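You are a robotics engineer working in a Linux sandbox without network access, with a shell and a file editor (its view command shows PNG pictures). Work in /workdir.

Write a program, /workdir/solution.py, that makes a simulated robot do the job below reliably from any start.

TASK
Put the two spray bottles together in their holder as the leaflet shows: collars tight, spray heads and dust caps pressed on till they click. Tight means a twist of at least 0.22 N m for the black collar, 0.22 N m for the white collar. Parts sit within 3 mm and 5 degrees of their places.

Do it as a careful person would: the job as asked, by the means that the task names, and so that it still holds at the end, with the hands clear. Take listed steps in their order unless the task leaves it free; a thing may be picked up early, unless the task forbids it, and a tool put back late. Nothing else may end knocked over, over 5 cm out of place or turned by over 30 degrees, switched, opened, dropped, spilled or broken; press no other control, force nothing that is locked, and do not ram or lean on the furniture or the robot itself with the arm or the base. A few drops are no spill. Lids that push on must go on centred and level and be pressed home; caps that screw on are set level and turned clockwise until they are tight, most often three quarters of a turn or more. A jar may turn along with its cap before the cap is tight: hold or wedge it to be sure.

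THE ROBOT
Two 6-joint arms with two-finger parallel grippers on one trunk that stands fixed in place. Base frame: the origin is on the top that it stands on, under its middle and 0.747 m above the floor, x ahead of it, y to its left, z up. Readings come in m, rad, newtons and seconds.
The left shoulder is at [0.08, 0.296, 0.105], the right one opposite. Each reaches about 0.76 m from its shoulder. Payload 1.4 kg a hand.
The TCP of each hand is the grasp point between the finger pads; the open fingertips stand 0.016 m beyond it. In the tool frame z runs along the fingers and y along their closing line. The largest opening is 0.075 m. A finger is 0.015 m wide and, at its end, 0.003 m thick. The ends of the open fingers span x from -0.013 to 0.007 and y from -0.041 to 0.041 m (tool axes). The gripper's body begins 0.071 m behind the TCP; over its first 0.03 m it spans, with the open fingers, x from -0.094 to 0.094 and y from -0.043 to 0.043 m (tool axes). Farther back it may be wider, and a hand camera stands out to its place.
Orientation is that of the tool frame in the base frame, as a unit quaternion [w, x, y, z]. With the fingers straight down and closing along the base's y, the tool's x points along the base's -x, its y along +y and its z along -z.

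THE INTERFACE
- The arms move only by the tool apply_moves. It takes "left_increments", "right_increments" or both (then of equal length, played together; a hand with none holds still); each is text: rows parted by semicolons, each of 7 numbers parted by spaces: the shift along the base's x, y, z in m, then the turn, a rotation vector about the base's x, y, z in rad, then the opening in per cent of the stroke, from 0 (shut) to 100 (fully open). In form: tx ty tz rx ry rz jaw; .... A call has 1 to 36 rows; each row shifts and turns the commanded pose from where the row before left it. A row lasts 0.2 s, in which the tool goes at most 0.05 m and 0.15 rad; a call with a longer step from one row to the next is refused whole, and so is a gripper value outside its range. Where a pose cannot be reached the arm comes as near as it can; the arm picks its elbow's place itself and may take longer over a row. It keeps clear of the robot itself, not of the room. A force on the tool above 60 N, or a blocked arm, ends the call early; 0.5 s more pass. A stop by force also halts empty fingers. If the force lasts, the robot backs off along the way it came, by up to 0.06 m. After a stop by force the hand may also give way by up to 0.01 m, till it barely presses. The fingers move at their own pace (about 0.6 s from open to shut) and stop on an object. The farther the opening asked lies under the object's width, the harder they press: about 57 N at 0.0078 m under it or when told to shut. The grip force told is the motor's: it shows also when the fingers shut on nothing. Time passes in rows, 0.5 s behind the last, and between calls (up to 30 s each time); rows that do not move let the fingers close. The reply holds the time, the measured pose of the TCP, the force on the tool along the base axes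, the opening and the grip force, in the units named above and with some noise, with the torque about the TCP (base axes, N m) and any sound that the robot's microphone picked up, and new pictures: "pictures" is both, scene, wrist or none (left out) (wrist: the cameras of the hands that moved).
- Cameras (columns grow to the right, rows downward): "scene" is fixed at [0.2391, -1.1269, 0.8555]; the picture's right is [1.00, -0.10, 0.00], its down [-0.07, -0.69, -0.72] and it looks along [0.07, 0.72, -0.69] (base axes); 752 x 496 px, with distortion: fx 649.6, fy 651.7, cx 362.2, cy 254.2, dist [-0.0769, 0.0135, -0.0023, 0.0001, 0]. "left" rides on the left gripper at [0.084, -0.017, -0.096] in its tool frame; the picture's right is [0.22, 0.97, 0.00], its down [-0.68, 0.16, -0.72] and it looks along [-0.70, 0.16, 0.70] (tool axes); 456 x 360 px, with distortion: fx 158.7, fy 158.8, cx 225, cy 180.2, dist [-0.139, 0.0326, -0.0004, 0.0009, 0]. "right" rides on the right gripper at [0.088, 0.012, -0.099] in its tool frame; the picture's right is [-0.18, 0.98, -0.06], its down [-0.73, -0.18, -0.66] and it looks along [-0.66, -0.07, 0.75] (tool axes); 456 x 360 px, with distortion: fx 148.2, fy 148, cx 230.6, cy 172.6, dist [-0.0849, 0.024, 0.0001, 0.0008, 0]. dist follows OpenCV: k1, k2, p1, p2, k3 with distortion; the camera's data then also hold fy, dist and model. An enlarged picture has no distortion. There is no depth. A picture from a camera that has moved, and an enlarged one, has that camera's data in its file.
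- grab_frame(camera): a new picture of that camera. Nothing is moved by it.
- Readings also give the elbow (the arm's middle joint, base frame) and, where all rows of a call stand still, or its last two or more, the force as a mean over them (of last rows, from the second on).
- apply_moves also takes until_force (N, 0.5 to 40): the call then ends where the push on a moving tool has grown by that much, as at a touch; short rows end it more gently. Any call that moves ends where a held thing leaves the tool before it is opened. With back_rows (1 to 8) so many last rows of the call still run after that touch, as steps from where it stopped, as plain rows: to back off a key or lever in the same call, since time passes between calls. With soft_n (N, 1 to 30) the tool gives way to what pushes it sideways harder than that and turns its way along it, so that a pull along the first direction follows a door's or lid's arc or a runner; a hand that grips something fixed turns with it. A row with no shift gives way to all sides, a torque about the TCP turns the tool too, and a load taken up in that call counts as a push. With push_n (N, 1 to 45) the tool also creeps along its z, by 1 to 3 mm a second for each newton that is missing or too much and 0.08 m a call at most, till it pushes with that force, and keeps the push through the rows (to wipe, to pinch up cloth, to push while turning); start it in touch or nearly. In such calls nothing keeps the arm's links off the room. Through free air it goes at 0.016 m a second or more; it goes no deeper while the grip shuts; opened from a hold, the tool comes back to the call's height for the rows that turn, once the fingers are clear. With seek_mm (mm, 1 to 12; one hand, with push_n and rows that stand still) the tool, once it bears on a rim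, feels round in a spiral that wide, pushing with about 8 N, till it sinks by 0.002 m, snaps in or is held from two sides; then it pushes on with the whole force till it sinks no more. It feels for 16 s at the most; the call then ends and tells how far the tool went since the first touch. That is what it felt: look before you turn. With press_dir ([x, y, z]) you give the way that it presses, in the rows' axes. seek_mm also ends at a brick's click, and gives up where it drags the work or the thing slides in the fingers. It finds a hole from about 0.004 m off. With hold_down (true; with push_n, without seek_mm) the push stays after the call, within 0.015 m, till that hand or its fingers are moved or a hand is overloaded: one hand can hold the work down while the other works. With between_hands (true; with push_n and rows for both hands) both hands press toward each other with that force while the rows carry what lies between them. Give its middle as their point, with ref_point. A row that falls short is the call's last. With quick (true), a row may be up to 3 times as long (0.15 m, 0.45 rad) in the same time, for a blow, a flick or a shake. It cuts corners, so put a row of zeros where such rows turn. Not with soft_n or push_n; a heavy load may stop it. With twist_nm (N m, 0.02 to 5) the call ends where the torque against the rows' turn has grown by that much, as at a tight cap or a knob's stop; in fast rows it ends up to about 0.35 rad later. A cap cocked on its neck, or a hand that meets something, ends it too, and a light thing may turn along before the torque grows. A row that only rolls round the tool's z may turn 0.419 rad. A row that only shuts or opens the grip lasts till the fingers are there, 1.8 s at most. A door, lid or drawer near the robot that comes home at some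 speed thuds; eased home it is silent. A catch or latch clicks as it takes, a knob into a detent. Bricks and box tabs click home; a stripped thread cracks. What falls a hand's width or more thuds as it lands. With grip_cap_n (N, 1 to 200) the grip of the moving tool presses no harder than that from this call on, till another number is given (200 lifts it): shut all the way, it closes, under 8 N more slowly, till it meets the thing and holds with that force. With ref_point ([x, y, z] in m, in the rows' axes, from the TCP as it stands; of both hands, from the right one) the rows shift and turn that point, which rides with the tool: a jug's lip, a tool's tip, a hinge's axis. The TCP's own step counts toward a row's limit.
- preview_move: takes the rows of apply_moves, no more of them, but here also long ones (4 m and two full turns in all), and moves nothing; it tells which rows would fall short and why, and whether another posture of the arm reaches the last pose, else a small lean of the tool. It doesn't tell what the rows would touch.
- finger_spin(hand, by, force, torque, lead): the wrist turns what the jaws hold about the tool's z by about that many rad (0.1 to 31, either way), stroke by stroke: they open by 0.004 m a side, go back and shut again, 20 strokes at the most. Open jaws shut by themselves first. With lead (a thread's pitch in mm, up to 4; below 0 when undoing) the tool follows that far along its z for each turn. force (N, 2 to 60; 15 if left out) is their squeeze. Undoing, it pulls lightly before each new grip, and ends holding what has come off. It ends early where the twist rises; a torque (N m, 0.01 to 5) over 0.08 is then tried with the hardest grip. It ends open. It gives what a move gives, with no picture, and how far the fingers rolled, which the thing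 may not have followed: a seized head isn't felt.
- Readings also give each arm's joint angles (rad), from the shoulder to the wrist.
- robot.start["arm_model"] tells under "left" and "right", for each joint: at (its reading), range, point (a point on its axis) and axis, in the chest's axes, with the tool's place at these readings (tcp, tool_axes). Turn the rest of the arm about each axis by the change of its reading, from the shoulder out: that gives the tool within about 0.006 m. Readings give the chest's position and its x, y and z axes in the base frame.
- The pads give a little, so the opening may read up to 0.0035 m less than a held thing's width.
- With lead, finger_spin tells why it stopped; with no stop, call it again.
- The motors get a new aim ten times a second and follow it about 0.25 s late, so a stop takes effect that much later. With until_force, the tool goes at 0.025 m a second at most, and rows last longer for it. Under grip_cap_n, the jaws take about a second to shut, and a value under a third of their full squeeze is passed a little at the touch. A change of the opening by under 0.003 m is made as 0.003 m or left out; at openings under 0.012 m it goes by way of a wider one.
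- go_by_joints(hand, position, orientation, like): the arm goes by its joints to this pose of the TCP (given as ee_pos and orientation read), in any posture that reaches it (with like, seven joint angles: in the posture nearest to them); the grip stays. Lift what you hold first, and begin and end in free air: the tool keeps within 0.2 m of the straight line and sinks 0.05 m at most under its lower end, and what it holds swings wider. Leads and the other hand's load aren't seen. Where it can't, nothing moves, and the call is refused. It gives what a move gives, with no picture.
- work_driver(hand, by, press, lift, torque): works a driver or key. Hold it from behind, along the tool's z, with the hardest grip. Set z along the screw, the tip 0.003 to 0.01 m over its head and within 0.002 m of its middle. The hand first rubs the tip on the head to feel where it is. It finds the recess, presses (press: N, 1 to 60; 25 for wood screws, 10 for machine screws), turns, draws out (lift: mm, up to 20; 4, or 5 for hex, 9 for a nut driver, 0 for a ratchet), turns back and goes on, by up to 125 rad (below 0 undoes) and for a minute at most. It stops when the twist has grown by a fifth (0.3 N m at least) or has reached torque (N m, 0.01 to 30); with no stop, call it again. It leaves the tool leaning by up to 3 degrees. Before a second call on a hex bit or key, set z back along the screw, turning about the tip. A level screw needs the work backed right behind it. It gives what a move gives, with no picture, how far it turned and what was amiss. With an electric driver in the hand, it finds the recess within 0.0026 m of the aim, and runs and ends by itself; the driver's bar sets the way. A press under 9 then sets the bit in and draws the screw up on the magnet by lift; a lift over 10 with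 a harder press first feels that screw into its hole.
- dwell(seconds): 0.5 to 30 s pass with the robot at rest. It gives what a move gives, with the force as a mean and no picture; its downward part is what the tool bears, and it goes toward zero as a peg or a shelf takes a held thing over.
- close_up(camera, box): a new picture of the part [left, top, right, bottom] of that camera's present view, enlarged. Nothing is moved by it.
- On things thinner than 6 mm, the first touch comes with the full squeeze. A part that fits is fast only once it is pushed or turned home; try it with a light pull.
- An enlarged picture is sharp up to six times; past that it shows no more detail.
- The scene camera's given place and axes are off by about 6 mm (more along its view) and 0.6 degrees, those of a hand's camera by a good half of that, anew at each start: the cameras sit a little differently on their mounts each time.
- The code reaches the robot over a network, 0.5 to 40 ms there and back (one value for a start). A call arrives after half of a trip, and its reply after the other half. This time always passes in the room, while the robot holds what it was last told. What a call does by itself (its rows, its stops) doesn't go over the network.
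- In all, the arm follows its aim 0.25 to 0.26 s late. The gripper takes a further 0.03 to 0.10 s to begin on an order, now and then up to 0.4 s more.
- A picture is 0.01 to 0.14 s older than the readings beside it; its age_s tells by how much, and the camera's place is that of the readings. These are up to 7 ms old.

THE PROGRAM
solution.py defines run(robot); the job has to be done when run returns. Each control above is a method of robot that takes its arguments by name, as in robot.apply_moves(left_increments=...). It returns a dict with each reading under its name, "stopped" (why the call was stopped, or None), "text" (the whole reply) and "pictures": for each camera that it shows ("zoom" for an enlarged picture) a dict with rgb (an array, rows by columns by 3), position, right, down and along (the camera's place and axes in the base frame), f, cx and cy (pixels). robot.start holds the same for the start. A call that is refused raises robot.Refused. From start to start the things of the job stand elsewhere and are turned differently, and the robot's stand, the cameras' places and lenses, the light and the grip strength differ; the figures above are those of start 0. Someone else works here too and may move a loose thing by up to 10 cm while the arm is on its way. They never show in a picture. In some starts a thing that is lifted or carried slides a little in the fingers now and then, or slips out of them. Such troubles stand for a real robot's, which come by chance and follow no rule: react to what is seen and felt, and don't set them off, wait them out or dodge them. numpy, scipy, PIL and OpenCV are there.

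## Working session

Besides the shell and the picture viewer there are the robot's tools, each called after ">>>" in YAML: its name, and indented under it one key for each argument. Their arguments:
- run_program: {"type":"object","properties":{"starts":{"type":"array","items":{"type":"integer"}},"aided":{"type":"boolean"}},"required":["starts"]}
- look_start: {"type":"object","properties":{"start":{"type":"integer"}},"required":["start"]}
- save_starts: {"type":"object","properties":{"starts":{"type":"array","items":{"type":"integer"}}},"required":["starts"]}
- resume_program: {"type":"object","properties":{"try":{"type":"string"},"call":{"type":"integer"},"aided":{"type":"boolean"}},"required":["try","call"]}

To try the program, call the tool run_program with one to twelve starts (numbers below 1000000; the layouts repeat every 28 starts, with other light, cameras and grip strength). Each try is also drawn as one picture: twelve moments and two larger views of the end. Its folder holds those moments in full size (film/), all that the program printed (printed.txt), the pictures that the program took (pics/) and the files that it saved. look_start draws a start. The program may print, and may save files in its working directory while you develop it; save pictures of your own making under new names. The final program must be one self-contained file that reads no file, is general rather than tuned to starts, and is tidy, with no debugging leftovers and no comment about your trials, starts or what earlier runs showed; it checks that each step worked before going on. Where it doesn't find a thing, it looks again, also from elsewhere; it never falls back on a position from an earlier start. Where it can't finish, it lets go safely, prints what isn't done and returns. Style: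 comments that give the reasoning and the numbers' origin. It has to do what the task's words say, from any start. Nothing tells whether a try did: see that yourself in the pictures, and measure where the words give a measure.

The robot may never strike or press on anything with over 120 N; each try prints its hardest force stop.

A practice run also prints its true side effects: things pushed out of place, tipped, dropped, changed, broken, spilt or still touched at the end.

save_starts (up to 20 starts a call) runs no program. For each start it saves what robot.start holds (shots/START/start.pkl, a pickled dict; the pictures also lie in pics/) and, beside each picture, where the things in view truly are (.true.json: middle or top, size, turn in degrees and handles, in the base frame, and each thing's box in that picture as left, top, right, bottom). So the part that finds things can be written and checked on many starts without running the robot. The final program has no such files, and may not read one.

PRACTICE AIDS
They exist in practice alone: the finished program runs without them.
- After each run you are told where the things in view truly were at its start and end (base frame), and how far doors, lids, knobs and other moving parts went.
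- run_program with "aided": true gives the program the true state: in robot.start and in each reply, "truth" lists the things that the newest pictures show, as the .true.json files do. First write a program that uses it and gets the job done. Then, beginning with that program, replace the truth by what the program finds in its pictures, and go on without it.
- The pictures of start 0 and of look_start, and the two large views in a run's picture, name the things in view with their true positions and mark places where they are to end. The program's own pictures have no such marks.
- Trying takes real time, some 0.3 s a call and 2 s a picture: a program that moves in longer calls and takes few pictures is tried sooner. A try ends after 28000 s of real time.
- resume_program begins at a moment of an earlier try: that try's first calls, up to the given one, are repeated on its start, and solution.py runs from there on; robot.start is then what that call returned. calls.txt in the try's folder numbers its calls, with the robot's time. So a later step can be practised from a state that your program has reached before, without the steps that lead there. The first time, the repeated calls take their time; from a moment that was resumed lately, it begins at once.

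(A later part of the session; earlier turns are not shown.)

```bash
cd /workdir && cat src/30_shapes.py
```

```text
# ---------------------------------------------------------------------------------------------
# Shapes. Each tells which of its edges an eye sees, and has convex hulls that hide other things.
# ---------------------------------------------------------------------------------------------

def hull(points):
    """The planes (normal, offset) of the points' convex hull."""
    return np.unique(ConvexHull(points).equations.round(6), axis=0)


def moved_hull(planes, T, grow=0.0):
    """The planes of a hull after the pose T (which may also scale), pushed outward by grow."""
    scale = norm(T[:3, 0])
    normals = planes[:, :3] @ T[:3, :3].T / scale
    return np.column_stack([normals, planes[:, 3] * scale - normals @ T[:3, 3] - grow])


def hidden(points, eye, hulls):
    """Which of the points have one of the hulls between them and the eye."""
    result = np.zeros(len(points), bool)
    for planes in hulls:
        at_eye = planes[:, :3] @ eye + planes[:, 3]
        slope = points @ planes[:, :3].T + planes[:, 3] - at_eye
        slope[np.abs(slope) < 1e-12] = 1e-12
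        crossing = -at_eye / slope
        enter = np.where(slope < 0, crossing, 0).max(1)
        leave = np.where(slope > 0, crossing, 1).min(1)
        result |= np.maximum(enter, 0) < np.minimum(leave, 1)
    return result


def outside(beyond):
    """Signed distance from a box, given how far a point lies beyond each of its pairs of faces."""
    return norm(np.maximum(beyond, 0)) + np.minimum(beyond.max(-1), 0)


def box_distance(points, length, width, low, high):
    return outside(np.abs(points - UP * (low + high) / 2) - [length / 2, width / 2, (high - low) / 2])


def rod_distance(points, a, b):
    along = np.clip(((points - a) * (b - a)).sum(-1) / ((b - a) ** 2).sum(-1), 0, 1)
    return norm(points - a - along[..., None] * (b - a))


def box_corners(x, y, z):
    return np.array([[a, b, c] for a in x for b in y for c in z], float)


def circle(centre, radius, spacing):
    around = np.linspace(0, 2 * math.pi, max(12, int(2 * math.pi * radius / spacing)), endpoint=False)
    return centre + radius * heading(around), heading(around + math.pi / 2)


def stretch(a, b, spacing):
    count = max(1, round(norm(b - a) / spacing))
    return a + np.outer((np.arange(count) + 0.5) / count, b - a), np.tile(unit(b - a), (count, 1))


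class Turned:
    """A part that is round about its z axis, which points up once the part is in its place.

    profile: (radius, z, shows as a ring) in mm, anticlockwise round the material.
    drums: (radius, from z, to z) in mm, cylinders that together enclose the part.
    """

    def __init__(self, scale, profile, drums, spacing):
        profile = np.array(profile, float)
        self.profile, self.rings = profile[:, :2] * MM * scale, profile[:, 2] > 0
        self.drums, self.spacing = np.array(drums) * MM * scale, spacing * MM
        self.radius = self.profile[:, 0].max()
        self.bottom, self.top = self.profile[:, 1].min(), self.profile[:, 1].max()
        self.middle = UP * (self.bottom + self.top) / 2
        rim = heading(np.arange(16) * math.pi / 8)
        pieces = [np.vstack([rim * r + UP * low, rim * r + UP * high]) for r, low, high in self.drums]
        self.hulls, self.corners = [hull(p) for p in pieces], np.vstack(pieces)
        # The section in 0.1 mm cells, shrunk by two so that a grazing ray does not count as blocked.
        half = (self.profile - [0, self.bottom]) / (0.1 * MM)
        width = int(half[:, 0].max()) + 4
        cells = np.zeros((int(half[:, 1].max()) + 8, 2 * width + 1), np.uint8)
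        for side in (1, -1):
            cv2.fillPoly(cells, [np.round(half * [side, 1] + [width, 4]).astype(np.int32)], 1)
        self.section = cv2.erode(cells, np.ones((5, 5), np.uint8))[:, width:] > 0

    def distance(self, points):
        r, low, high = self.drums.T
        z = points[..., 2:]
        return outside(np.stack([norm(points[..., :2])[..., None] - r, np.maximum(low - z, z - high)], -1)).min(-1)

    def balls(self):
        """Spheres (x, y, z, radius) that stand in for the part while it is carried."""
        found = []
        for r, low, high in self.drums:
            for z in np.linspace(low, high, 2 + int((high - low) / 0.02)):
                found += [[*(r * heading(a) + UP * z), 0] for a in np.arange(6) * math.pi / 3]
        return np.array(found)

    def blocks_itself(self, points, eye):
        steps = np.linspace(0.08, 1, 60) ** 2 * math.hypot(2 * self.radius, self.top - self.bottom)
        probes = points[:, None] + unit(eye - points)[:, None] * steps[:, None]
        rows = np.clip((probes[..., 2] - self.bottom) / (0.1 * MM) + 4.5, 0, self.section.shape[0] - 1)
        columns = np.minimum(norm(probes[..., :2]) / (0.1 * MM) + 0.5, self.section.shape[1] - 1)
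        return self.section[rows.astype(int), columns.astype(int)].any(1)

    def edges(self, eye):
        found = []
        faces = np.diff(self.profile, axis=0)[:, ::-1] * [1, -1]    # outward normals as (radial, z)
        for (r, z), ring, pair in zip(self.profile[1:], self.rings[1:], zip(faces, faces[1:])):
            points, tangents = circle(UP * z, r, self.spacing)
            # A soft bend of the profile shows only where one side of it faces the eye and one does not.
            towards = np.column_stack([points[:, :2] @ eye[:2] / r - r, np.full(len(points), eye[2] - z)])
            shows = ring | ((towards @ pair[0]) * (towards @ pair[1]) < 0)
            found.append((points[shows], tangents[shows]))
        bearing, away = math.atan2(eye[1], eye[0]), max(math.hypot(eye[0], eye[1]), 1e-9)
        for (r0, z0), (r1, z1) in zip(self.profile, self.profile[1:]):
            if z1 - z0 < 0.5 * MM:
                continue
            # The outline of a cone: the two straight lines on it whose normal is square to the ray.
            cosine = (r0 + (eye[2] - z0) * (r1 - r0) / (z1 - z0)) / away
            if abs(cosine) < 1:
                for side in heading(bearing + np.array([1, -1]) * math.acos(cosine)):
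                    a, b = side * r0 + UP * z0, side * r1 + UP * z1
                    found.append(stretch(a, b, self.spacing / max(norm(np.cross(unit(b - a), unit(eye - a))), 0.1)))
        points, tangents = (np.vstack(column) for column in zip(*found))
        seen = ~self.blocks_itself(points, eye)
        return points[seen], tangents[seen]


class Blocks:
    """Boxes (length, width, from z, to z, edge radius) on one axis, and circles (x, y, z, radius), in mm."""

    def __init__(self, scale, boxes, circles, spacing):
        self.boxes, self.spacing = np.array(boxes) * MM * scale, spacing * MM
        pieces = [box_corners((-l / 2, l / 2), (-w / 2, w / 2), (low, high)) for l, w, low, high, _ in self.boxes]
        self.hulls, self.corners = [hull(p) for p in pieces], np.vstack(pieces)
        self.cores = [moved_hull(h, np.eye(4), -0.1 * MM - box[4]) for h, box in zip(self.hulls, self.boxes)]
        self.top = self.corners[:, 2].max()
        self.middle = UP * self.top / 2
        self.sharp, self.rounded = [circle(c[:3], c[3], self.spacing / 2) for c in np.array(circles) * MM * scale], []
        for corners, rounding in zip(pieces, self.boxes[:, 4]):
            outward = np.sign(corners - corners.mean(0))
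            core = corners - rounding * outward
            for i, j in [(i, i + bit) for bit in (1, 2, 4) for i in range(8) if not i & bit]:
                if rounding:
                    self.rounded.append((*stretch(core[i], core[j], self.spacing), outward[i] + outward[j], rounding))
                elif outward[j, 2] > 0 or corners[i, 2] == 0:    # wood standing on wood shows no line
                    self.sharp.append(stretch(core[i], core[j], self.spacing))

    def distance(self, points):
        return np.min([box_distance(points, *box[:4]) for box in self.boxes], 0)

    def edges(self, eye):
        found = list(self.sharp)
        for points, tangents, outward, rounding in self.rounded:
            # A rounded edge shows only where the ray grazes it.
            normals = unit(np.cross(tangents, eye - points))
            normals *= np.sign(normals @ outward)[:, None]
            grazed = (normals * outward > -1e-9).all(1)
            found.append(((points + rounding * normals)[grazed], tangents[grazed]))
        points, tangents = (np.vstack(column) for column in zip(*found))
        seen = ~hidden(points, eye, self.cores)
        return points[seen], tangents[seen]


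class Fingers:
    """The two wedge-shaped fingers in the tool frame, at a given opening."""

    # Cross sections from the tip back: z, x from and to, y from and to (outward from the opening), mm.
    SECTIONS = [(14.2, -5.5, 7.0, -0.35, 2.0), (-13.6, -29.8, 7.5, 0.45, 6.7), (-45, -54, 6.7, 1.9, 20)]
    middle = np.zeros(3)

    def __init__(self, opening, sections=None):
        self.hulls, self.lines = [], []
        for side in (1, -1):
            cuts = [(box_corners(s[1:3], s[3:5] + opening / 2, s[:1]) * [1, side, 1])[[0, 1, 3, 2]]
                    for s in np.array(self.SECTIONS if sections is None else sections) * MM]
            self.hulls += [hull(np.vstack(pair)) for pair in zip(cuts, cuts[1:])]
            self.lines += [(a, b) for near, far in zip(cuts, cuts[1:]) for a, b in zip(near, far)]
            self.lines += list(zip(cuts[0], np.roll(cuts[0], 1, 0)))

    def edges(self, eye):
        """Only the outline: the faces are all the same dark grey."""
        points, tangents = (np.vstack(c) for c in zip(*[stretch(a, b, MM) for a, b in self.lines]))
        beyond = eye + 3 * (points - eye)
        aside = 0.3 * MM * unit(np.cross(tangents, points - eye))
        seen = hidden(beyond + aside, eye, self.hulls) != hidden(beyond - aside, eye, self.hulls)
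        return points[seen], tangents[seen]


def make_shapes(scale):
    """The kit, as measured in enlarged pictures. All its pieces vary in size by one common factor."""
    return {
        "holder": Blocks(scale, [(163, 95.9, 0, 7.5, 1.7), (126.8, 61.6, 7.5, 24.6, 0)],
                         [(x, 0, 24.6, 22.65) for x in (-32.7, 32.7)]
                         + [(x, y, 7.6, 3.75) for x in (-71.1, 71.1) for y in (-37.45, 37.45)], 4),
        "rack": Blocks(scale, [(106, 54.1, 0, 88.9, 0)], [], 3),
        "bottle": Turned(scale, [(0, 0, 0), (21.3, 0, 1), (22, 1.8, 0), (22, 58, 0), (21.7, 61, 0), (21, 64, 0),
                                 (20.1, 66.6, 0), (18.8, 69, 0), (17, 71.1, 0), (14.5, 73, 0), (10.2, 76, 0),
                                 (10.2, 90.8, 1), (7.05, 90.8, 1), (7.05, 5, 0), (0, 5, 0)],
                         [(22, 0, 68), (17.5, 68, 75), (10.3, 75, 90.8)], 1.5),
        # The pump's origin is the underside of its flange, which rests on the rack or the bottle.
        "pump": Turned(scale, [(0, -82, 0), (2, -82, 1), (2, -23, 0), (5.3, -23, 1), (5.3, 0, 0), (9.85, 0, 0),
                               (9.85, 1.1, 1), (6, 1.1, 0), (6, 13.7, 1), (5.2, 14.7, 0), (2.93, 14.7, 1),
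                               (2.93, 22.8, 1), (0, 22.8, 0)],
                       [(2, -82, -23), (5.3, -23, 0), (9.9, 0, 1.2), (6, 1.2, 14.7), (3, 14.7, 23)], 0.8),
        "collar": Turned(scale, [(10.8, 13, 0), (10.8, 0, 1), (14, 0, 1), (14, 14.6, 1), (10.55, 14.6, 0),
                                 (10.55, 20, 1), (6.56, 20, 1), (6.56, 13, 0), (10.8, 13, 0)],
                         [(14.1, 0, 14.6), (10.6, 14.6, 20.2)], 1),
        "head": Turned(scale, [(0, 0, 0), (7.2, 0, 1), (7.2, 13.25, 1), (6.27, 14.35, 1), (0, 14.35, 0)],
                       [(7.2, 0, 14.4)], 0.7),
        "cap": Turned(scale, [(0, 0, 0), (12.55, 0, 1), (12.55, 32.65, 0), (11.4, 33.9, 1), (0, 33.9, 0)],
                      [(12.6, 0, 33.9)], 1),
    }


class Thing:
    """Something on the table; pose is None while it is not known where it is."""

    def __init__(self, name, kind, shape, place=None):
        self.name, self.kind, self.shape, self.pose = name, kind, shape, place

    @property
    def middle(self):
        return carry(self.pose, self.shape.middle)


class Tent:
    """The folded leaflet: a triangular prism whose ridge runs along x."""

    def __init__(self, width, depth, height):
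        self.corners = np.array([[x, y, z] for x in (-width / 2, width / 2)
                                 for y, z in ((-depth / 2, 0), (depth / 2, 0), (0, height))])
        self.hulls, self.middle = [hull(self.corners)], UP * height / 2
        self.bounds = (width, depth, 0, height)

    def distance(self, points):
        planes = self.hulls[0]
        return np.maximum((points @ planes[:, :3].T + planes[:, 3]).max(-1), box_distance(points, *self.bounds))
```

```bash
cd /workdir && cat src/40_fitting.py src/50_calibration.py
```

```text
# ---------------------------------------------------------------------------------------------
# Pictures, and fitting shapes to the edges in them.
# ---------------------------------------------------------------------------------------------

def sample(image, pixels):
    """The image at sub-pixel places (any leading shape), with the channels last."""
    flat = np.asarray(pixels, np.float32).reshape(-1, 2)
    rows = np.concatenate([flat, np.zeros((1024 - len(flat) % 1024, 2), np.float32)]).reshape(-1, 1024, 2)
    values = cv2.remap(image, rows, None, cv2.INTER_LINEAR, borderMode=cv2.BORDER_REPLICATE)
    values = values.reshape(rows.shape[0] * 1024, -1)
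    return values[:len(flat)].reshape(np.shape(pixels)[:-1] + values.shape[1:])


class Picture:
    def __init__(self, data):
        self.rgb = np.asarray(data["rgb"])
        self.size = np.array(self.rgb.shape[1::-1])
        self.focal = np.array([data["f"], data.get("fy", data["f"])])
        self.centre = np.array([data["cx"], data["cy"]])
        self.lens = data.get("dist")
        axes = np.array([data["right"], data["down"], data["along"]]).T
        self.told = pose(Rotation.from_matrix(axes).as_matrix(), data["position"])
        self.smooth = cv2.GaussianBlur(self.rgb.astype(np.float32), (0, 0), 0.8)
        self.fields = {}

    def project(self, points):
        """Pixels of points given in the camera's frame (right, down, along)."""
        flat = points[..., :2] / np.maximum(points[..., 2:], 1e-3)
        if self.lens is not None:
            k1, k2, p1, p2, k3 = self.lens
            x, y = flat[..., :1], flat[..., 1:]
            rr = np.minimum(x * x + y * y, 25)
            flat = flat * (1 + rr * (k1 + rr * (k2 + rr * k3))) + np.concatenate(
                [2 * p1 * x * y + p2 * (rr + 2 * x * x), p1 * (rr + 2 * y * y) + 2 * p2 * x * y], -1)
        return flat * self.focal + self.centre

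    def rays(self, pixels):
        flat = (np.asarray(pixels, float) - self.centre) / self.focal
        if self.lens is not None:
            flat = cv2.undistortPoints(flat.reshape(-1, 1, 2), np.eye(3), np.asarray(self.lens, float)).reshape(flat.shape)
        return unit(np.concatenate([flat, np.ones_like(flat[..., :1])], -1))

    def holds(self, pixels, border=3):
        return ((pixels >= border) & (pixels <= self.size - 1 - border)).all(-1)

    def field(self, blur):
        """Per pixel (cos, sin) of twice the edge normal's angle, fading to 0 where there is no edge.

        It tells which way an edge runs whatever its contrast, so it serves for black, white and
        clear parts in any light.
        """
        if blur not in self.fields:
            image = cv2.GaussianBlur(np.sqrt(self.rgb.astype(np.float32) + 8), (0, 0), blur)
            gx, gy = cv2.Scharr(image, -1, 1, 0, scale=1 / 32), cv2.Scharr(image, -1, 0, 1, scale=1 / 32)
            xx, yy, xy = (gx * gx).sum(2), (gy * gy).sum(2), (gx * gy).sum(2)
            grain = 12 * np.percentile((xx + yy)[::3, ::3], 35) + (0.1 / blur) ** 2
            self.fields[blur] = np.dstack([xx - yy, 2 * xy]) / (xx + yy + np.float32(grain))[..., None]
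        return self.fields[blur]


class Outline:
    """The edge points of a shape that one picture can show, with the shape at pose T in the camera."""

    def __init__(self, picture, shape, T, blockers=()):
        self.picture = picture
        points, tangents = shape.edges(np.linalg.solve(T[:3, :3], -T[:3, 3]))
        placed = carry(T, points)
        seen = (placed[:, 2] > 0.02) & picture.holds(picture.project(placed))
        seen &= ~hidden(placed, np.zeros(3), blockers)
        self.points, self.tangents = points[seen], tangents[seen]
        self.share = seen.sum() / max(len(seen), 1)

    def pixels(self, T):
        return self.picture.project(carry(T, self.points))

    def normals(self, T):
        along = unit(self.picture.project(carry(T, self.points + 0.1 * MM * self.tangents)) - self.pixels(T))
        return np.column_stack([-along[:, 1], along[:, 0]])

    def doubled(self, T):
        x, y = self.normals(T).T
        return np.column_stack([x * x - y * y, 2 * x * y])

    def agreement(self, T):
        """Per point, from -1 to 1: how well the picture has an edge there that runs the same way."""
        return (sample(self.picture.field(1.0), self.pixels(T)) * self.doubled(T)).sum(1)

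    def slide(self, T, reach, step):
        """Mean agreement for all shifts of up to reach pixels, on a grid of step pixels."""
        count = int(reach / step) + 1
        field = cv2.blur(self.picture.field(1.0 if step < 3 else 1.5), (step | 1, step | 1))[::step, ::step]
        field = np.pad(field, ((count + 1, count + 1), (count + 1, count + 1), (0, 0)))
        cells = np.round(self.pixels(T) / step).astype(int) + 1
        low, high = cells.min(0), cells.max(0) + 1
        stencil = np.zeros((high[1] - low[1], high[0] - low[0], 2), np.float32)
        np.add.at(stencil, (cells[:, 1] - low[1], cells[:, 0] - low[0]), self.doubled(T))
        window = field[low[1]:high[1] + 2 * count, low[0]:high[0] + 2 * count]
        shifts = np.arange(-count, count + 1) * step
        return cv2.matchTemplate(window, stencil, cv2.TM_CCORR) / len(cells), np.dstack(np.meshgrid(shifts, shifts))

    def crossings(self, T, reach):
        """Along each point's normal: where edges cross it (pixels) and how clear they are (0 to 1)."""
        pixels, normals = self.pixels(T), self.normals(T)
        offsets = np.arange(-reach - 1, reach + 1.01, 0.5)
        line = pixels[:, None] + offsets[:, None] * normals[:, None]
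        beside = (normals[:, ::-1] * [1.5, -1.5])[:, None]
        colours = sum(sample(self.picture.smooth, line + k * beside) for k in (-1, 0, 1))
        slope = norm(colours[:, 2:] - colours[:, :-2])
        before, here, after = slope[:, :-2], slope[:, 1:-1], slope[:, 2:]
        peak = (here > before) & (here >= after)
        places = offsets[2:-2] + 0.25 * (after - before) / np.maximum(2 * here - before - after, 1e-6) * peak
        runs = (sample(self.picture.field(1.0), line[:, 2:-2]) * self.doubled(T)[:, None]).sum(-1)
        # A ripple on the flank of a strong edge (sharpening leaves those) is not an edge of its own.
        leading = here / np.maximum(ndimage.maximum_filter1d(here, 13, axis=1), 1e-6)
        return places, peak * np.clip(runs, 0, 1) ** 2 * np.sqrt(leading)


class Fit:
    """Least-squares fit of parameters x so that shapes lie on the edges of their pictures.

    views: (picture, shape, blockers in that camera's frame); place(x): each shape's pose in its camera.
    The prior is 0 +- spread. reaches: how far (pixels) edges are sought in each round.
    """

    def __init__(self, views, place, spread, start=None, reaches=(7, 4, 2.5)):
        spread = np.asarray(spread, float)
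        self.x = np.zeros(len(spread)) if start is None else np.array(start, float)
        self.score, self.share, self.information = 0.0, 0.0, np.zeros((len(spread),) * 2)
        for reach in reaches:
            self.outlines = [Outline(picture, shape, T, blockers)
                             for (picture, shape, blockers), T in zip(views, place(self.x))]
            if sum(len(o.points) for o in self.outlines) < 12:
                self.score = 0.0
                break
            self.round(place, spread, reach)
            self.share = max(o.share for o in self.outlines)
        self.poses = place(self.x)
        self.surprise = norm(self.x / spread)

    def round(self, place, spread, reach):
        def pixels(x):
            return np.vstack([o.pixels(T) for o, T in zip(self.outlines, place(x))])

        pairs = list(zip(self.outlines, place(self.x)))
        normals, here = np.vstack([o.normals(T) for o, T in pairs]), pixels(self.x)
        places, clarity = (np.vstack(c) for c in zip(*[o.crossings(T, reach) for o, T in pairs]))
        J = np.column_stack([((pixels(self.x + step) - here) * normals).sum(1) for step in np.diag(spread) * 1e-3]) * 1e3
        rows, step = np.arange(len(J)), np.zeros(len(spread))
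        for width in np.geomspace(0.6 * reach, max(0.25 * reach, 0.8), 6):
            gap = places - (J @ step)[:, None]
            trust = clarity * np.exp(-0.5 * (gap / width) ** 2)
            best = trust.argmax(1)
            # Neighbouring points err together, so each counts as if it were 2 pixels uncertain.
            weight = trust[rows, best] / 2.0 ** 2
            normal = J.T @ (J * weight[:, None])
            step = np.linalg.solve(normal + np.eye(len(spread)), J.T @ (weight * places[rows, best]) - self.x / spread)
        self.x = self.x + step * spread
        self.information = normal / np.outer(spread, spread)
        self.support = trust[rows, best]
        self.score = self.support.mean()


def likely_places(picture, shape, T, blockers, reach, count=3, variants=(np.eye(4),)):
    """Poses near T (up to reach m across the view) at which the shape's outline suits the picture."""
    found = []
    for variant in variants:
        tried = T @ variant
        outline = Outline(picture, shape, tried, blockers)
        if len(outline.points) < 12:
            continue
        middle = carry(tried, shape.middle)
        span = min(reach * picture.focal[0] * norm(middle) / middle[2] ** 2, picture.size[0] / 2)
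        step = int(np.clip(np.ptp(outline.pixels(tried), axis=0).max() / 70, 1, 4))
        scores, shifts = outline.slide(tried, span, step)
        scores = scores * (1 - 0.25 * (norm(shifts) / span) ** 2)
        peaks = np.argwhere(scores == ndimage.maximum_filter(scores, 7))
        for row, column in sorted(peaks, key=lambda p: -scores[p[0], p[1]])[:count]:
            ray = picture.rays(picture.project(middle) + shifts[row, column])
            found.append((scores[row, column], shifted(tried, ray * middle[2] / ray[2] - middle)))
    return [place for _, place in sorted(found, key=lambda f: -f[0])[:count]]


# ---------------------------------------------------------------------------------------------
# Calibration. The readings are some degrees off, far more than the parts' play allows, so the arm
# is measured against the holder, which is screwed down. "Table frame": the base frame, made level
# with the table top and with z = 0 on it.
# ---------------------------------------------------------------------------------------------

class Calibration:
    # name: (expected value, spread), after the errors that the robot's description names.
    PRIORS = {
        "offset": ([0] * 6, [0.015, 0.02, 0.03, 0.06, 0.04, 0.04]),              # joint zeros, rad
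        "flex": ([0, 0.0007, 0.0015, 0.003, 0.003, 0], [1e-6, 7e-4, 1e-3, 4e-3, 4e-3, 1e-6]),    # rad per N m
        "play": ([0.002, 0.002], [0.001, 0.001]),                                # turret, wrist; rad
        "stand": ([0.005, 0, 0], [0.007, 0.01, 0.01]),                           # height and lean
        "mount": ([0] * 6, [0.005] * 3 + [0.006] * 3),                           # hand camera
        "scene": ([0] * 6, [0.008] * 3 + [0.01] * 3),                            # scene camera
        "holder": ([0] * 3, [0.05, 0.05, 0.2]),                                  # x, y, turn
        "scale": ([1], [0.04]),
    }

    def __init__(self, links, told_mount, told_scene):
        self.links, self.told_mount, self.told_scene = links, told_mount, told_scene
        self.mean, self.spread = (np.concatenate(c) for c in zip(*self.PRIORS.values()))
        self.first_holder = np.eye(4)
        self.hand_views, self.scene_views, self.finger_views = [], [], []
        self.adopt(np.zeros(len(self.mean)))

    def adopt(self, x):
        self.x = x
        cuts = np.cumsum([len(mean) for mean, _ in self.PRIORS.values()])
        self.value = value = dict(zip(self.PRIORS, np.split(self.mean + self.spread * x, cuts)))
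        self.stand = pose(rot([*value["stand"][1:], 0]), self.links.foot + UP * value["stand"][0]) @ upright(-self.links.foot)
        self.mount = nudged(self.told_mount, value["mount"])
        self.scene = nudged(self.told_scene, value["scene"])
        self.holder = nudged(self.first_holder, np.insert(value["holder"], 2, [0, 0, 0]))
        self.scale = value["scale"][0]

    def error(self, q, lag):
        """True joint angles less the read ones. lag (-1 to 1): where the turret sits in its play."""
        torque = self.links.gravity(q)
        error = self.value["offset"] + self.value["flex"] * torque
        error[..., 0] += self.value["play"][0] * lag
        error[..., 3:5] += self.value["play"][1] * np.tanh(torque[..., 3:5] / 0.05)
        return error

    def tool(self, q, lag=0.0):
        """The true tool pose in the table frame for read joint angles."""
        return self.stand @ self.links.tool(q + self.error(q, lag))

    def joints(self, T):
        """The true joint angles for tool poses in the table frame."""
        return self.links.joints(inverse(self.stand) @ T)

    def reading(self, true_joints):
        """What the joints read when they truly stand at these angles."""
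        return true_joints - self.error(true_joints - self.error(true_joints, 0.0), 0.0)

    @staticmethod
    def weight(fit, shift, turn):
        """Whitening matrix of a six-parameter fit, with a floor for what the model leaves out."""
        spread = np.linalg.inv(fit.information + np.eye(6)) + np.diag([shift ** 2] * 3 + [turn ** 2] * 3)
        return np.linalg.cholesky(np.linalg.inv(spread)).T

    def misfits(self):
        """Whitened errors, a row for each view. The holder was fitted at scale 1."""
        def holder_in(camera):
            T = inverse(camera) @ self.holder
            return pose(T[..., :3, :3], T[..., :3, 3] / self.scale)

        rows = [weight @ between(seen, holder_in(self.scene)) for seen, weight in self.scene_views]
        rows += [weight @ between(seen, inverse(self.mount)) for seen, weight in self.finger_views]
        if self.hand_views:
            q, lag, seen, weight = (np.array(c) for c in zip(*self.hand_views))
            rows += list((weight @ between(seen, holder_in(self.tool(q, lag) @ self.mount))[..., None])[..., 0])
        return np.array(rows)

    def solve(self):
        def residuals(x):
            self.adopt(x)
            return np.concatenate([self.misfits().ravel(), x])

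        self.adopt(least_squares(residuals, self.x, loss="soft_l1", f_scale=2.0, max_nfev=40).x)
```

```bash
cd /workdir && cat src/60_hand.py src/70_planner.py src/80_job.py
```

```text
# ---------------------------------------------------------------------------------------------
# The working hand: moves given in the table frame, and its camera.
# ---------------------------------------------------------------------------------------------

STROKE = 0.075
ROW_SECONDS = 0.2
MOST_ROWS = 36


class Trouble(Exception):
    """A step did not go as it should."""


def close_up(robot, camera, whole, points):
    """An enlarged picture round points in the camera's frame, or None if they are out of view."""
    pixels = whole.project(points[points[:, 2] > 0.01])
    if not whole.holds(pixels).any():
        return None
    low, high = np.maximum(pixels.min(0), 0), np.minimum(pixels.max(0), whole.size - 1)
    half = whole.size / 2 * min(max(((high - low) / whole.size).max(), 1 / 6), 0.98)    # sharp up to six times
    middle = np.clip((low + high) / 2, half, whole.size - half)
    box = [int(round(v)) for v in (*(middle - half), *(middle + half))]
    return Picture(robot.close_up(camera=camera, box=box)["pictures"]["zoom"])


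class Hand:
    def __init__(self, robot, side):
        self.robot, self.side = robot, side
        model = robot.start["arm_model"][side]
        self.links = Links(model)
        self.q, self.lag = self.links.from_readings(model["at"]), 0.0
        self.aim = self.links.tool(self.q)    # the commanded pose, in the readings' terms
        self.whole = Picture(robot.start["pictures"][side])
        self.calibration = Calibration(self.links, inverse(self.aim) @ self.whole.told,
                                       Picture(robot.start["pictures"]["scene"]).told)
        self.note(robot.start)
        self.asked_opening = min(self.opening, STROKE)

    def note(self, reply):
        w, x, y, z = reply[self.side + "_orientation"]
        self.read = pose(Rotation.from_quat([x, y, z, w]).as_matrix(), reply[self.side + "_ee_pos"])
        coarse, fine = self.links.from_readings(reply[self.side + "_joint angles"]), self.links.joints(self.read)
        self.turn_to(fine if np.abs(fine - coarse).max() < 0.03 else coarse)
        self.opening = reply[self.side + "_width"]
        self.force = np.array(reply.get(self.side + "_mean force", reply[self.side + "_wrist_force"]))
        return reply

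    def turn_to(self, q):
        play = max(self.calibration.value["play"][0], 1e-4)
        self.lag, self.q = float(np.clip(self.lag - (q[0] - self.q[0]) / play, -1, 1)), q

    @property
    def tool(self):
        return self.calibration.tool(self.q, self.lag)

    @property
    def joints(self):
        return self.q + self.calibration.error(self.q, self.lag)

    def rows(self, steps):
        jaw = 100 * self.asked_opening / STROKE
        return {self.side + "_increments": "; ".join(" ".join(f"{v:.6f}" for v in (*step, jaw)) for step in steps)}

    def play(self, steps, **options):
        """Run rows of steps, in as many calls as it takes; ends at the first call that is stopped."""
        for first in range(0, len(steps), MOST_ROWS):
            part = steps[first:first + MOST_ROWS]
            reply = self.note(self.robot.apply_moves(**self.rows(part), **options))
            for step in part:
                self.aim = nudged(self.aim, step)
            if reply["stopped"] or "push_n" in options or "soft_n" in options:
                self.aim = self.read
            if reply["stopped"]:
                break
        return reply

    def steps_through(self, true_joints):
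        aims = np.concatenate([[self.aim], self.links.tool(self.calibration.reading(true_joints))])
        steps = []
        for step in between(aims[:-1], aims[1:]):
            pieces = math.ceil(max(norm(step[:3]) / 0.048, norm(step[3:]) / 0.145, 1e-6))
            steps += [step / pieces] * pieces
        return steps

    def follow(self, true_joints):
        reply = self.play(self.steps_through(true_joints) + [np.zeros(6)])
        if reply["stopped"]:
            raise Trouble(f"the arm was stopped on its way ({reply['stopped']})")

    def step_to(self, T):
        """The step from the present aim to the one that brings the tool to T."""
        q = self.calibration.joints(T)
        if not self.links.slack(self.calibration.reading(q)) > -0.01:
            raise Trouble("a pose is out of reach")
        return between(self.aim, self.links.tool(self.calibration.reading(q)))

    def glide(self, step, speed=0.08, **options):
        count = math.ceil(max(norm(step[:3]) / (speed * ROW_SECONDS), norm(step[3:]) / 0.1, 1))
        return self.play([step / count] * count + [np.zeros(6)], **options)

    def line(self, T, speed=0.08, **options):
        return self.glide(self.step_to(T), speed, **options)

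    def grip(self, opening, **options):
        self.asked_opening = float(np.clip(opening, 0, STROKE))
        return self.play([np.zeros(6)] * 2, **options)

    def look(self, points):
        """A close-up of points in the table frame; its eye is the camera's pose in that frame."""
        calibration = self.calibration
        picture = close_up(self.robot, self.side, self.whole, carry(inverse(self.tool @ calibration.mount), points))
        if picture is not None:
            # The camera's axes are told to a digit more than the tool's quaternion.
            fine = self.links.joints(pose((picture.told @ inverse(calibration.told_mount))[:3, :3], self.read[:3, 3]))
            if np.abs(fine - self.q).max() < 0.02:
                self.q = fine
            picture.eye = self.tool @ calibration.mount
            body = hull(box_corners((-0.1, 0.012), (-0.075, 0.075), (-0.2, -0.045)))
            picture.masks = [moved_hull(h, inverse(calibration.mount), 0.5 * MM) for h in Fingers(self.opening).hulls + [body]]
        return picture


# ---------------------------------------------------------------------------------------------
# Keeping clear. The arm is a set of spheres (x, y, z, radius in mm), sized from pictures of it.
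# ---------------------------------------------------------------------------------------------

FINGER_BALLS = np.array([(6, 1, 14.5, 1.5), (-5, 1, 14.5, 1.5), (5, 2, 3, 2.5), (-13, 2, 3, 2.5), (4, 4, -12, 4),
                         (-10, 4, -12, 4), (-25, 4, -12, 4), (1, 8, -29, 7), (-17, 8, -29, 7), (-35, 8, -29, 7),
                         (-2, 12, -45, 10), (-25, 12, -45, 10), (-48, 12, -45, 10), (-3, 20, -62, 14),
                         (-32, 20, -62, 14), (-62, 18, -62, 14), (-90, 18, -64, 13)]) * MM
BODY_BALLS = np.array([(x, y, -85, 17) for x in (-5, -45, -85) for y in (-33, 0, 33)] + [(-85, 0, -108, 18)]
                      + [(-44, 0, z, 33) for z in (-115, -150, -185)]) * MM
WRIST_BALLS = np.array([(55, 0, -74, 42), (40, 0, -35, 38), (0, 0, 0, 48)]) * MM
FOREARM_BALLS = np.array([(0, 0, 0, 55), (50, 0, 50, 48), (100, 0, 60, 38), (150, 0, 60, 38), (200, 0, 60, 38)]) * MM
ELBOW_BACK = -0.7    # rad; the shoulder leans back no farther than the robot parks it, as the room behind is unseen


class Planner:
    def __init__(self, hand, other_arm, things):
        self.hand, self.other_arm, self.things = hand, other_arm, things
        self.random = np.random.default_rng(0)

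    def tool_balls(self, opening, load=None):
        fingers = FINGER_BALLS + [0, opening / 2, 0, 0]
        mount = self.hand.calibration.mount
        camera = mount[:3, 3] - 0.013 * mount[:3, 2]
        stalk = [(*(camera + share * (np.array([-0.02, 0, -0.125]) - camera)), 0.01) for share in (0.3, 0.6)]
        return np.vstack([fingers, fingers * [1, -1, 1, 1], BODY_BALLS, [(*camera, 0.02)], stalk])

    def gaps(self, points, ignore=()):
        """Distance of points in the table frame from everything that stands still."""
        flat = points.reshape(-1, 3)
        gap = flat[:, 2].copy()
        # The mast at the origin with its foot, and the other arm.
        gap = np.minimum(gap, norm(flat[:, :2]) - np.where(flat[:, 2] < 0.13, 0.048, 0.028))
        for a, b, radius in self.other_arm:
            gap = np.minimum(gap, rod_distance(flat, a, b) - radius)
        for foot in self.hand.links.foot * np.array([[1, 1, 1], [1, -1, 1]]):
            near = np.flatnonzero(norm(flat - foot) < gap + 0.11)
            gap[near] = np.min([gap[near], box_distance(flat[near] - foot, 0.074, 0.2, 0, 0.025),
                                rod_distance(flat[near], foot, foot + UP * 0.07) - 0.038], 0)
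        for thing in self.things:
            if thing.pose is not None and thing not in ignore:
                size = norm(thing.shape.corners - thing.shape.middle).max()
                near = np.flatnonzero(norm(flat - thing.middle) < gap + size)
                gap[near] = np.minimum(gap[near], thing.shape.distance(carry(inverse(thing.pose), flat[near])))
        return gap.reshape(points.shape[:-1])

    def ball_gaps(self, q, opening, load=None, ignore=()):
        """For true joint angles: the gap of each sphere; the fingers' come first, then those of a load."""
        F = [self.hand.calibration.stand @ frame for frame in self.hand.links.frames(q)]
        own = self.tool_balls(opening)
        if load is not None:
            own = np.insert(own, 2 * len(FINGER_BALLS), load, 0)
        groups = [(F[5], own), (F[3], WRIST_BALLS), (F[2], FOREARM_BALLS)]
        points = np.concatenate([carry(frame, balls[:, :3]) for frame, balls in groups], -2)
        gap = self.gaps(points, ignore)
        # The hand against its own shoulder, upper arm and the near half of the forearm.
        hand = points[..., :len(own), :]
        for frame, a, b, radius in [(F[1], [0, -0.015, 0], [0, 0.015, 0], 0.046), (F[1], [0, 0, 0.04], [0, 0, UPPER_ARM], 0.04),
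                                    (F[2], [0.05, 0, 0.06], [0.18, 0, 0.06], 0.035)]:
            reach = rod_distance(hand, carry(frame, [a]), carry(frame, [b])) - radius
            gap[..., :len(own)] = np.minimum(gap[..., :len(own)], reach)
        return gap - np.concatenate([balls[:, 3] for _, balls in groups])

    def slack(self, q):
        """The room that the joints have left at true angles q (rad)."""
        slack = self.hand.links.slack(self.hand.calibration.reading(q))
        return np.minimum(slack, np.nan_to_num(q[..., 1] - ELBOW_BACK))

    def route(self, start, goal, opening, load=None, margin=0.025):
        """Waypoints (true joint angles) between which the joints may move evenly."""
        def gaps(q):
            return self.ball_gaps(q, opening, load)

        ends = np.array([start, goal])
        end_gaps = gaps(ends)

        def clear(q):
            # Next to either end a sphere may be as close as it is there; the demand grows on the way.
            away = np.abs(q[:, None] - ends).max(-1)
            needed = np.minimum((end_gaps - MM + 0.04 * away[..., None]).min(1), margin)
            return (gaps(q) > needed).all(-1)

        def free(a, b):
            way = np.linspace(a, b, 3 + int(np.abs(b - a).max() / 0.025))
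            return clear(way[2::5]).all() and clear(way).all()

        if free(start, goal):
            return [start, goal]
        from_start, to_goal = [], []
        for spread in (0.15, 0.3, 0.45, 0.6, 0.8):
            stops = (start + self.random.uniform(0, 1, (150, 1)) * (goal - start)
                     + spread * (self.random.normal(size=(150, 6)) * [0.7, 0.7, 0.7, 0.7, 0.4, 0.7] - [0, 0.7, 0.2, 0, 0, 0]))
            stops = stops[self.slack(stops) > 0.03]
            stops = stops[clear(stops)] if len(stops) else stops
            for stop in sorted(stops, key=lambda q: norm(q - start) + norm(q - goal))[:20]:
                first, second = free(start, stop), free(stop, goal)
                if first and second:
                    return [start, stop, goal]
                from_start += [stop] * bool(first)
                to_goal += [stop] * bool(second)
            pairs = sorted(((a, b) for a in from_start for b in to_goal), key=lambda p: norm(np.diff([start, *p, goal], axis=0)).sum())
            for a, b in pairs[:int(60 * spread)]:
                if free(a, b):
                    return [start, a, b, goal]
        raise Trouble("no clear way for the arm")

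    def timed(self, waypoints, speed):
        """Joint angles row by row: speed (m/s) at the tool at most, eased at both ends."""
        fine = np.vstack([np.linspace(a, b, 40) for a, b in zip(waypoints, waypoints[1:])])
        tools = self.hand.links.tool(fine)
        steps = between(tools[:-1], tools[1:])
        rows = np.max([norm(steps[:, :3]) / (speed * ROW_SECONDS), norm(steps[:, 3:]) / 0.14,
                       np.abs(np.diff(fine, axis=0)).max(1) / 0.16], 0)
        clock = np.concatenate([[0], np.cumsum(rows + 1e-9)])
        pace = np.array([0.3, 0.7] + [1.0] * max(math.ceil(clock[-1] - 2), 0) + [0.7, 0.3])
        return np.column_stack([np.interp(np.cumsum(pace) / pace.sum() * clock[-1], clock, joint) for joint in fine.T])

    def travel(self, goal, load=None, speed=0.2, margin=0.025):
        hand = self.hand
        opening = max(hand.opening, hand.asked_opening)
        hand.follow(self.timed(self.route(hand.joints, goal, opening, load, margin), speed))


# ---------------------------------------------------------------------------------------------
# The job.
# ---------------------------------------------------------------------------------------------

class Job:
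    def __init__(self, robot, side):
        self.robot = robot
        self.hand = Hand(robot, side)
        self.calibration = self.hand.calibration
        self.shapes = make_shapes(1.0)
        self.things = []
        model = robot.start["arm_model"]["left" if side == "right" else "right"]
        links = Links(model)
        F = links.frames(links.from_readings(model["at"]))
        other = [(F[1][:3, 3], F[2][:3, 3], 0.05), (carry(F[2], [0, 0, 0.04]), F[3][:3, 3], 0.055),
                 (F[3][:3, 3], carry(F[5], [-0.044, 0, -0.08]), 0.085), (carry(F[5], [-0.02, 0, -0.05]), F[5][:3, 3], 0.06),
                 (carry(F[5], [0, 0, -0.11]), carry(F[5], [0.095, 0, -0.105]), 0.04)]
        self.planner = Planner(self.hand, other, self.things)

    def add(self, name, kind, place):
        thing = Thing(name, kind, self.shapes.get(kind), place)
        self.things.append(thing)
        return thing

    def blockers(self, picture, *but):
        to_camera = inverse(picture.eye)
        return picture.masks + [moved_hull(h, to_camera @ t.pose, -0.5 * MM) for t in self.things
                                if t.pose is not None and t not in but for h in t.shape.hulls]

    def viewpoints(self, target, near, far, count=1500, margin=0.035):
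        """True joint angles from which the hand camera sees the target beyond the fingertips."""
        random, calibration = self.planner.random, self.calibration
        rise = random.uniform(35 * DEG, 85 * DEG, count)
        towards = -(heading(random.uniform(0, 2 * math.pi, count)) * np.cos(rise)[:, None] + UP * np.sin(rise)[:, None])
        eyes = target - towards * random.uniform(near, far, (count, 1))
        rays = unit(np.column_stack([random.uniform(-0.4, 0.4, count), random.uniform(-0.55, -0.25, count), np.ones(count)]))

        def frame(z, hint):
            x = unit(np.cross(hint, z))
            return np.stack([x, np.cross(z, x), z], -1)

        R = frame(towards, random.normal(size=(count, 3))) @ np.swapaxes(frame(rays, [0, 1, 0]), 1, 2)
        q = calibration.joints(pose(R, eyes) @ inverse(calibration.mount))
        good = (self.planner.slack(q) > 0.1) & (np.abs(q[:, 4] - math.pi / 2) < 0.9)
        q, eyes = q[good], eyes[good]
        good = self.planner.ball_gaps(q, self.hand.opening).min(-1) > margin
        return q[good], eyes[good]

    def fit_holder(self, picture, reach):
        holder, shape = self.holder, self.unit_holder
        expected = inverse(picture.eye) @ holder.pose
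        blockers = self.blockers(picture, holder)
        variants = [upright(expected[2, :3] * expected[2, 3] * d * reach, a * reach) for a in (-1.7, 0, 1.7) for d in (-2.5, -1.2, 0, 1.2, 2.5)]
        fits = [Fit([(picture, shape, blockers)], lambda x, T=T: [nudged(T, x)], [0.02] * 3 + [0.1] * 3, reaches=(14, 10, 6, 4, 2.5))
                for T in likely_places(picture, shape, expected, blockers, reach, 3, variants)]
        return max(fits, key=lambda f: f.score, default=None)

    def sight_holder(self, reach):
        hand = self.hand
        picture = hand.look(carry(self.holder.pose, self.holder.shape.corners * [1.15, 1.25, 1]))
        fit = picture and self.fit_holder(picture, reach)
        trace("holder", fit)
        if fit and fit.score > 0.55 and fit.share > 0.4:
            self.calibration.hand_views.append((hand.q, hand.lag, fit.poses[0], Calibration.weight(fit, 0.2 * MM, 0.001)))
            self.calibration.solve()
            self.holder.pose = self.calibration.holder

    def sight_fingers(self):
        hand, views = self.hand, []
        for opening in (0.02, 0.045, STROKE):
            hand.grip(opening)
            span = opening / 2 + 0.012
            views.append((hand.look(carry(hand.tool, box_corners((-0.012, 0.015), (-span, span), (-0.02, 0.02)))), Fingers(hand.opening), []))
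        fits = [Fit(views, lambda x, T=T: [nudged(T, x)] * 3, [0.006] * 3 + [0.01] * 3, reaches=(14, 10, 6, 4, 2.5))
                for T in likely_places(*views[0][:2], inverse(self.calibration.mount), [], 0.012, 2)]
        fit = max(fits, key=lambda f: f.score)
        trace("fingers", fit, between(inverse(self.calibration.mount), fit.poses[0]) * 1e3)
        if fit.score > 0.5:
            self.calibration.finger_views.append((fit.poses[0], Calibration.weight(fit, 0.1 * MM, 0.004)))
            self.calibration.solve()

    def calibrate(self):
        self.unit_holder = self.shapes["holder"]
        used = [self.hand.joints]
        for number in range(10):
            q, _ = self.viewpoints(self.holder.middle, 0.17 if number > 3 else 0.25, 0.36, margin=0.035 if number > 3 else 0.06)
            novelty = norm((q[:, None] - used) * [1.5, 1.5, 1.5, 1, 1, 0.5]).min(1) * (number > 0)
            used.append(q[np.argmax(novelty - 0.3 * norm(q - used[-1]))])
            self.planner.travel(used[-1])
            self.sight_holder(0.04 if number < 3 else 0.015)
            if number in (2, 7):
                self.sight_fingers()
        self.shapes = make_shapes(self.calibration.scale)
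        for thing in self.things:
            thing.shape = self.shapes.get(thing.kind, thing.shape)
```

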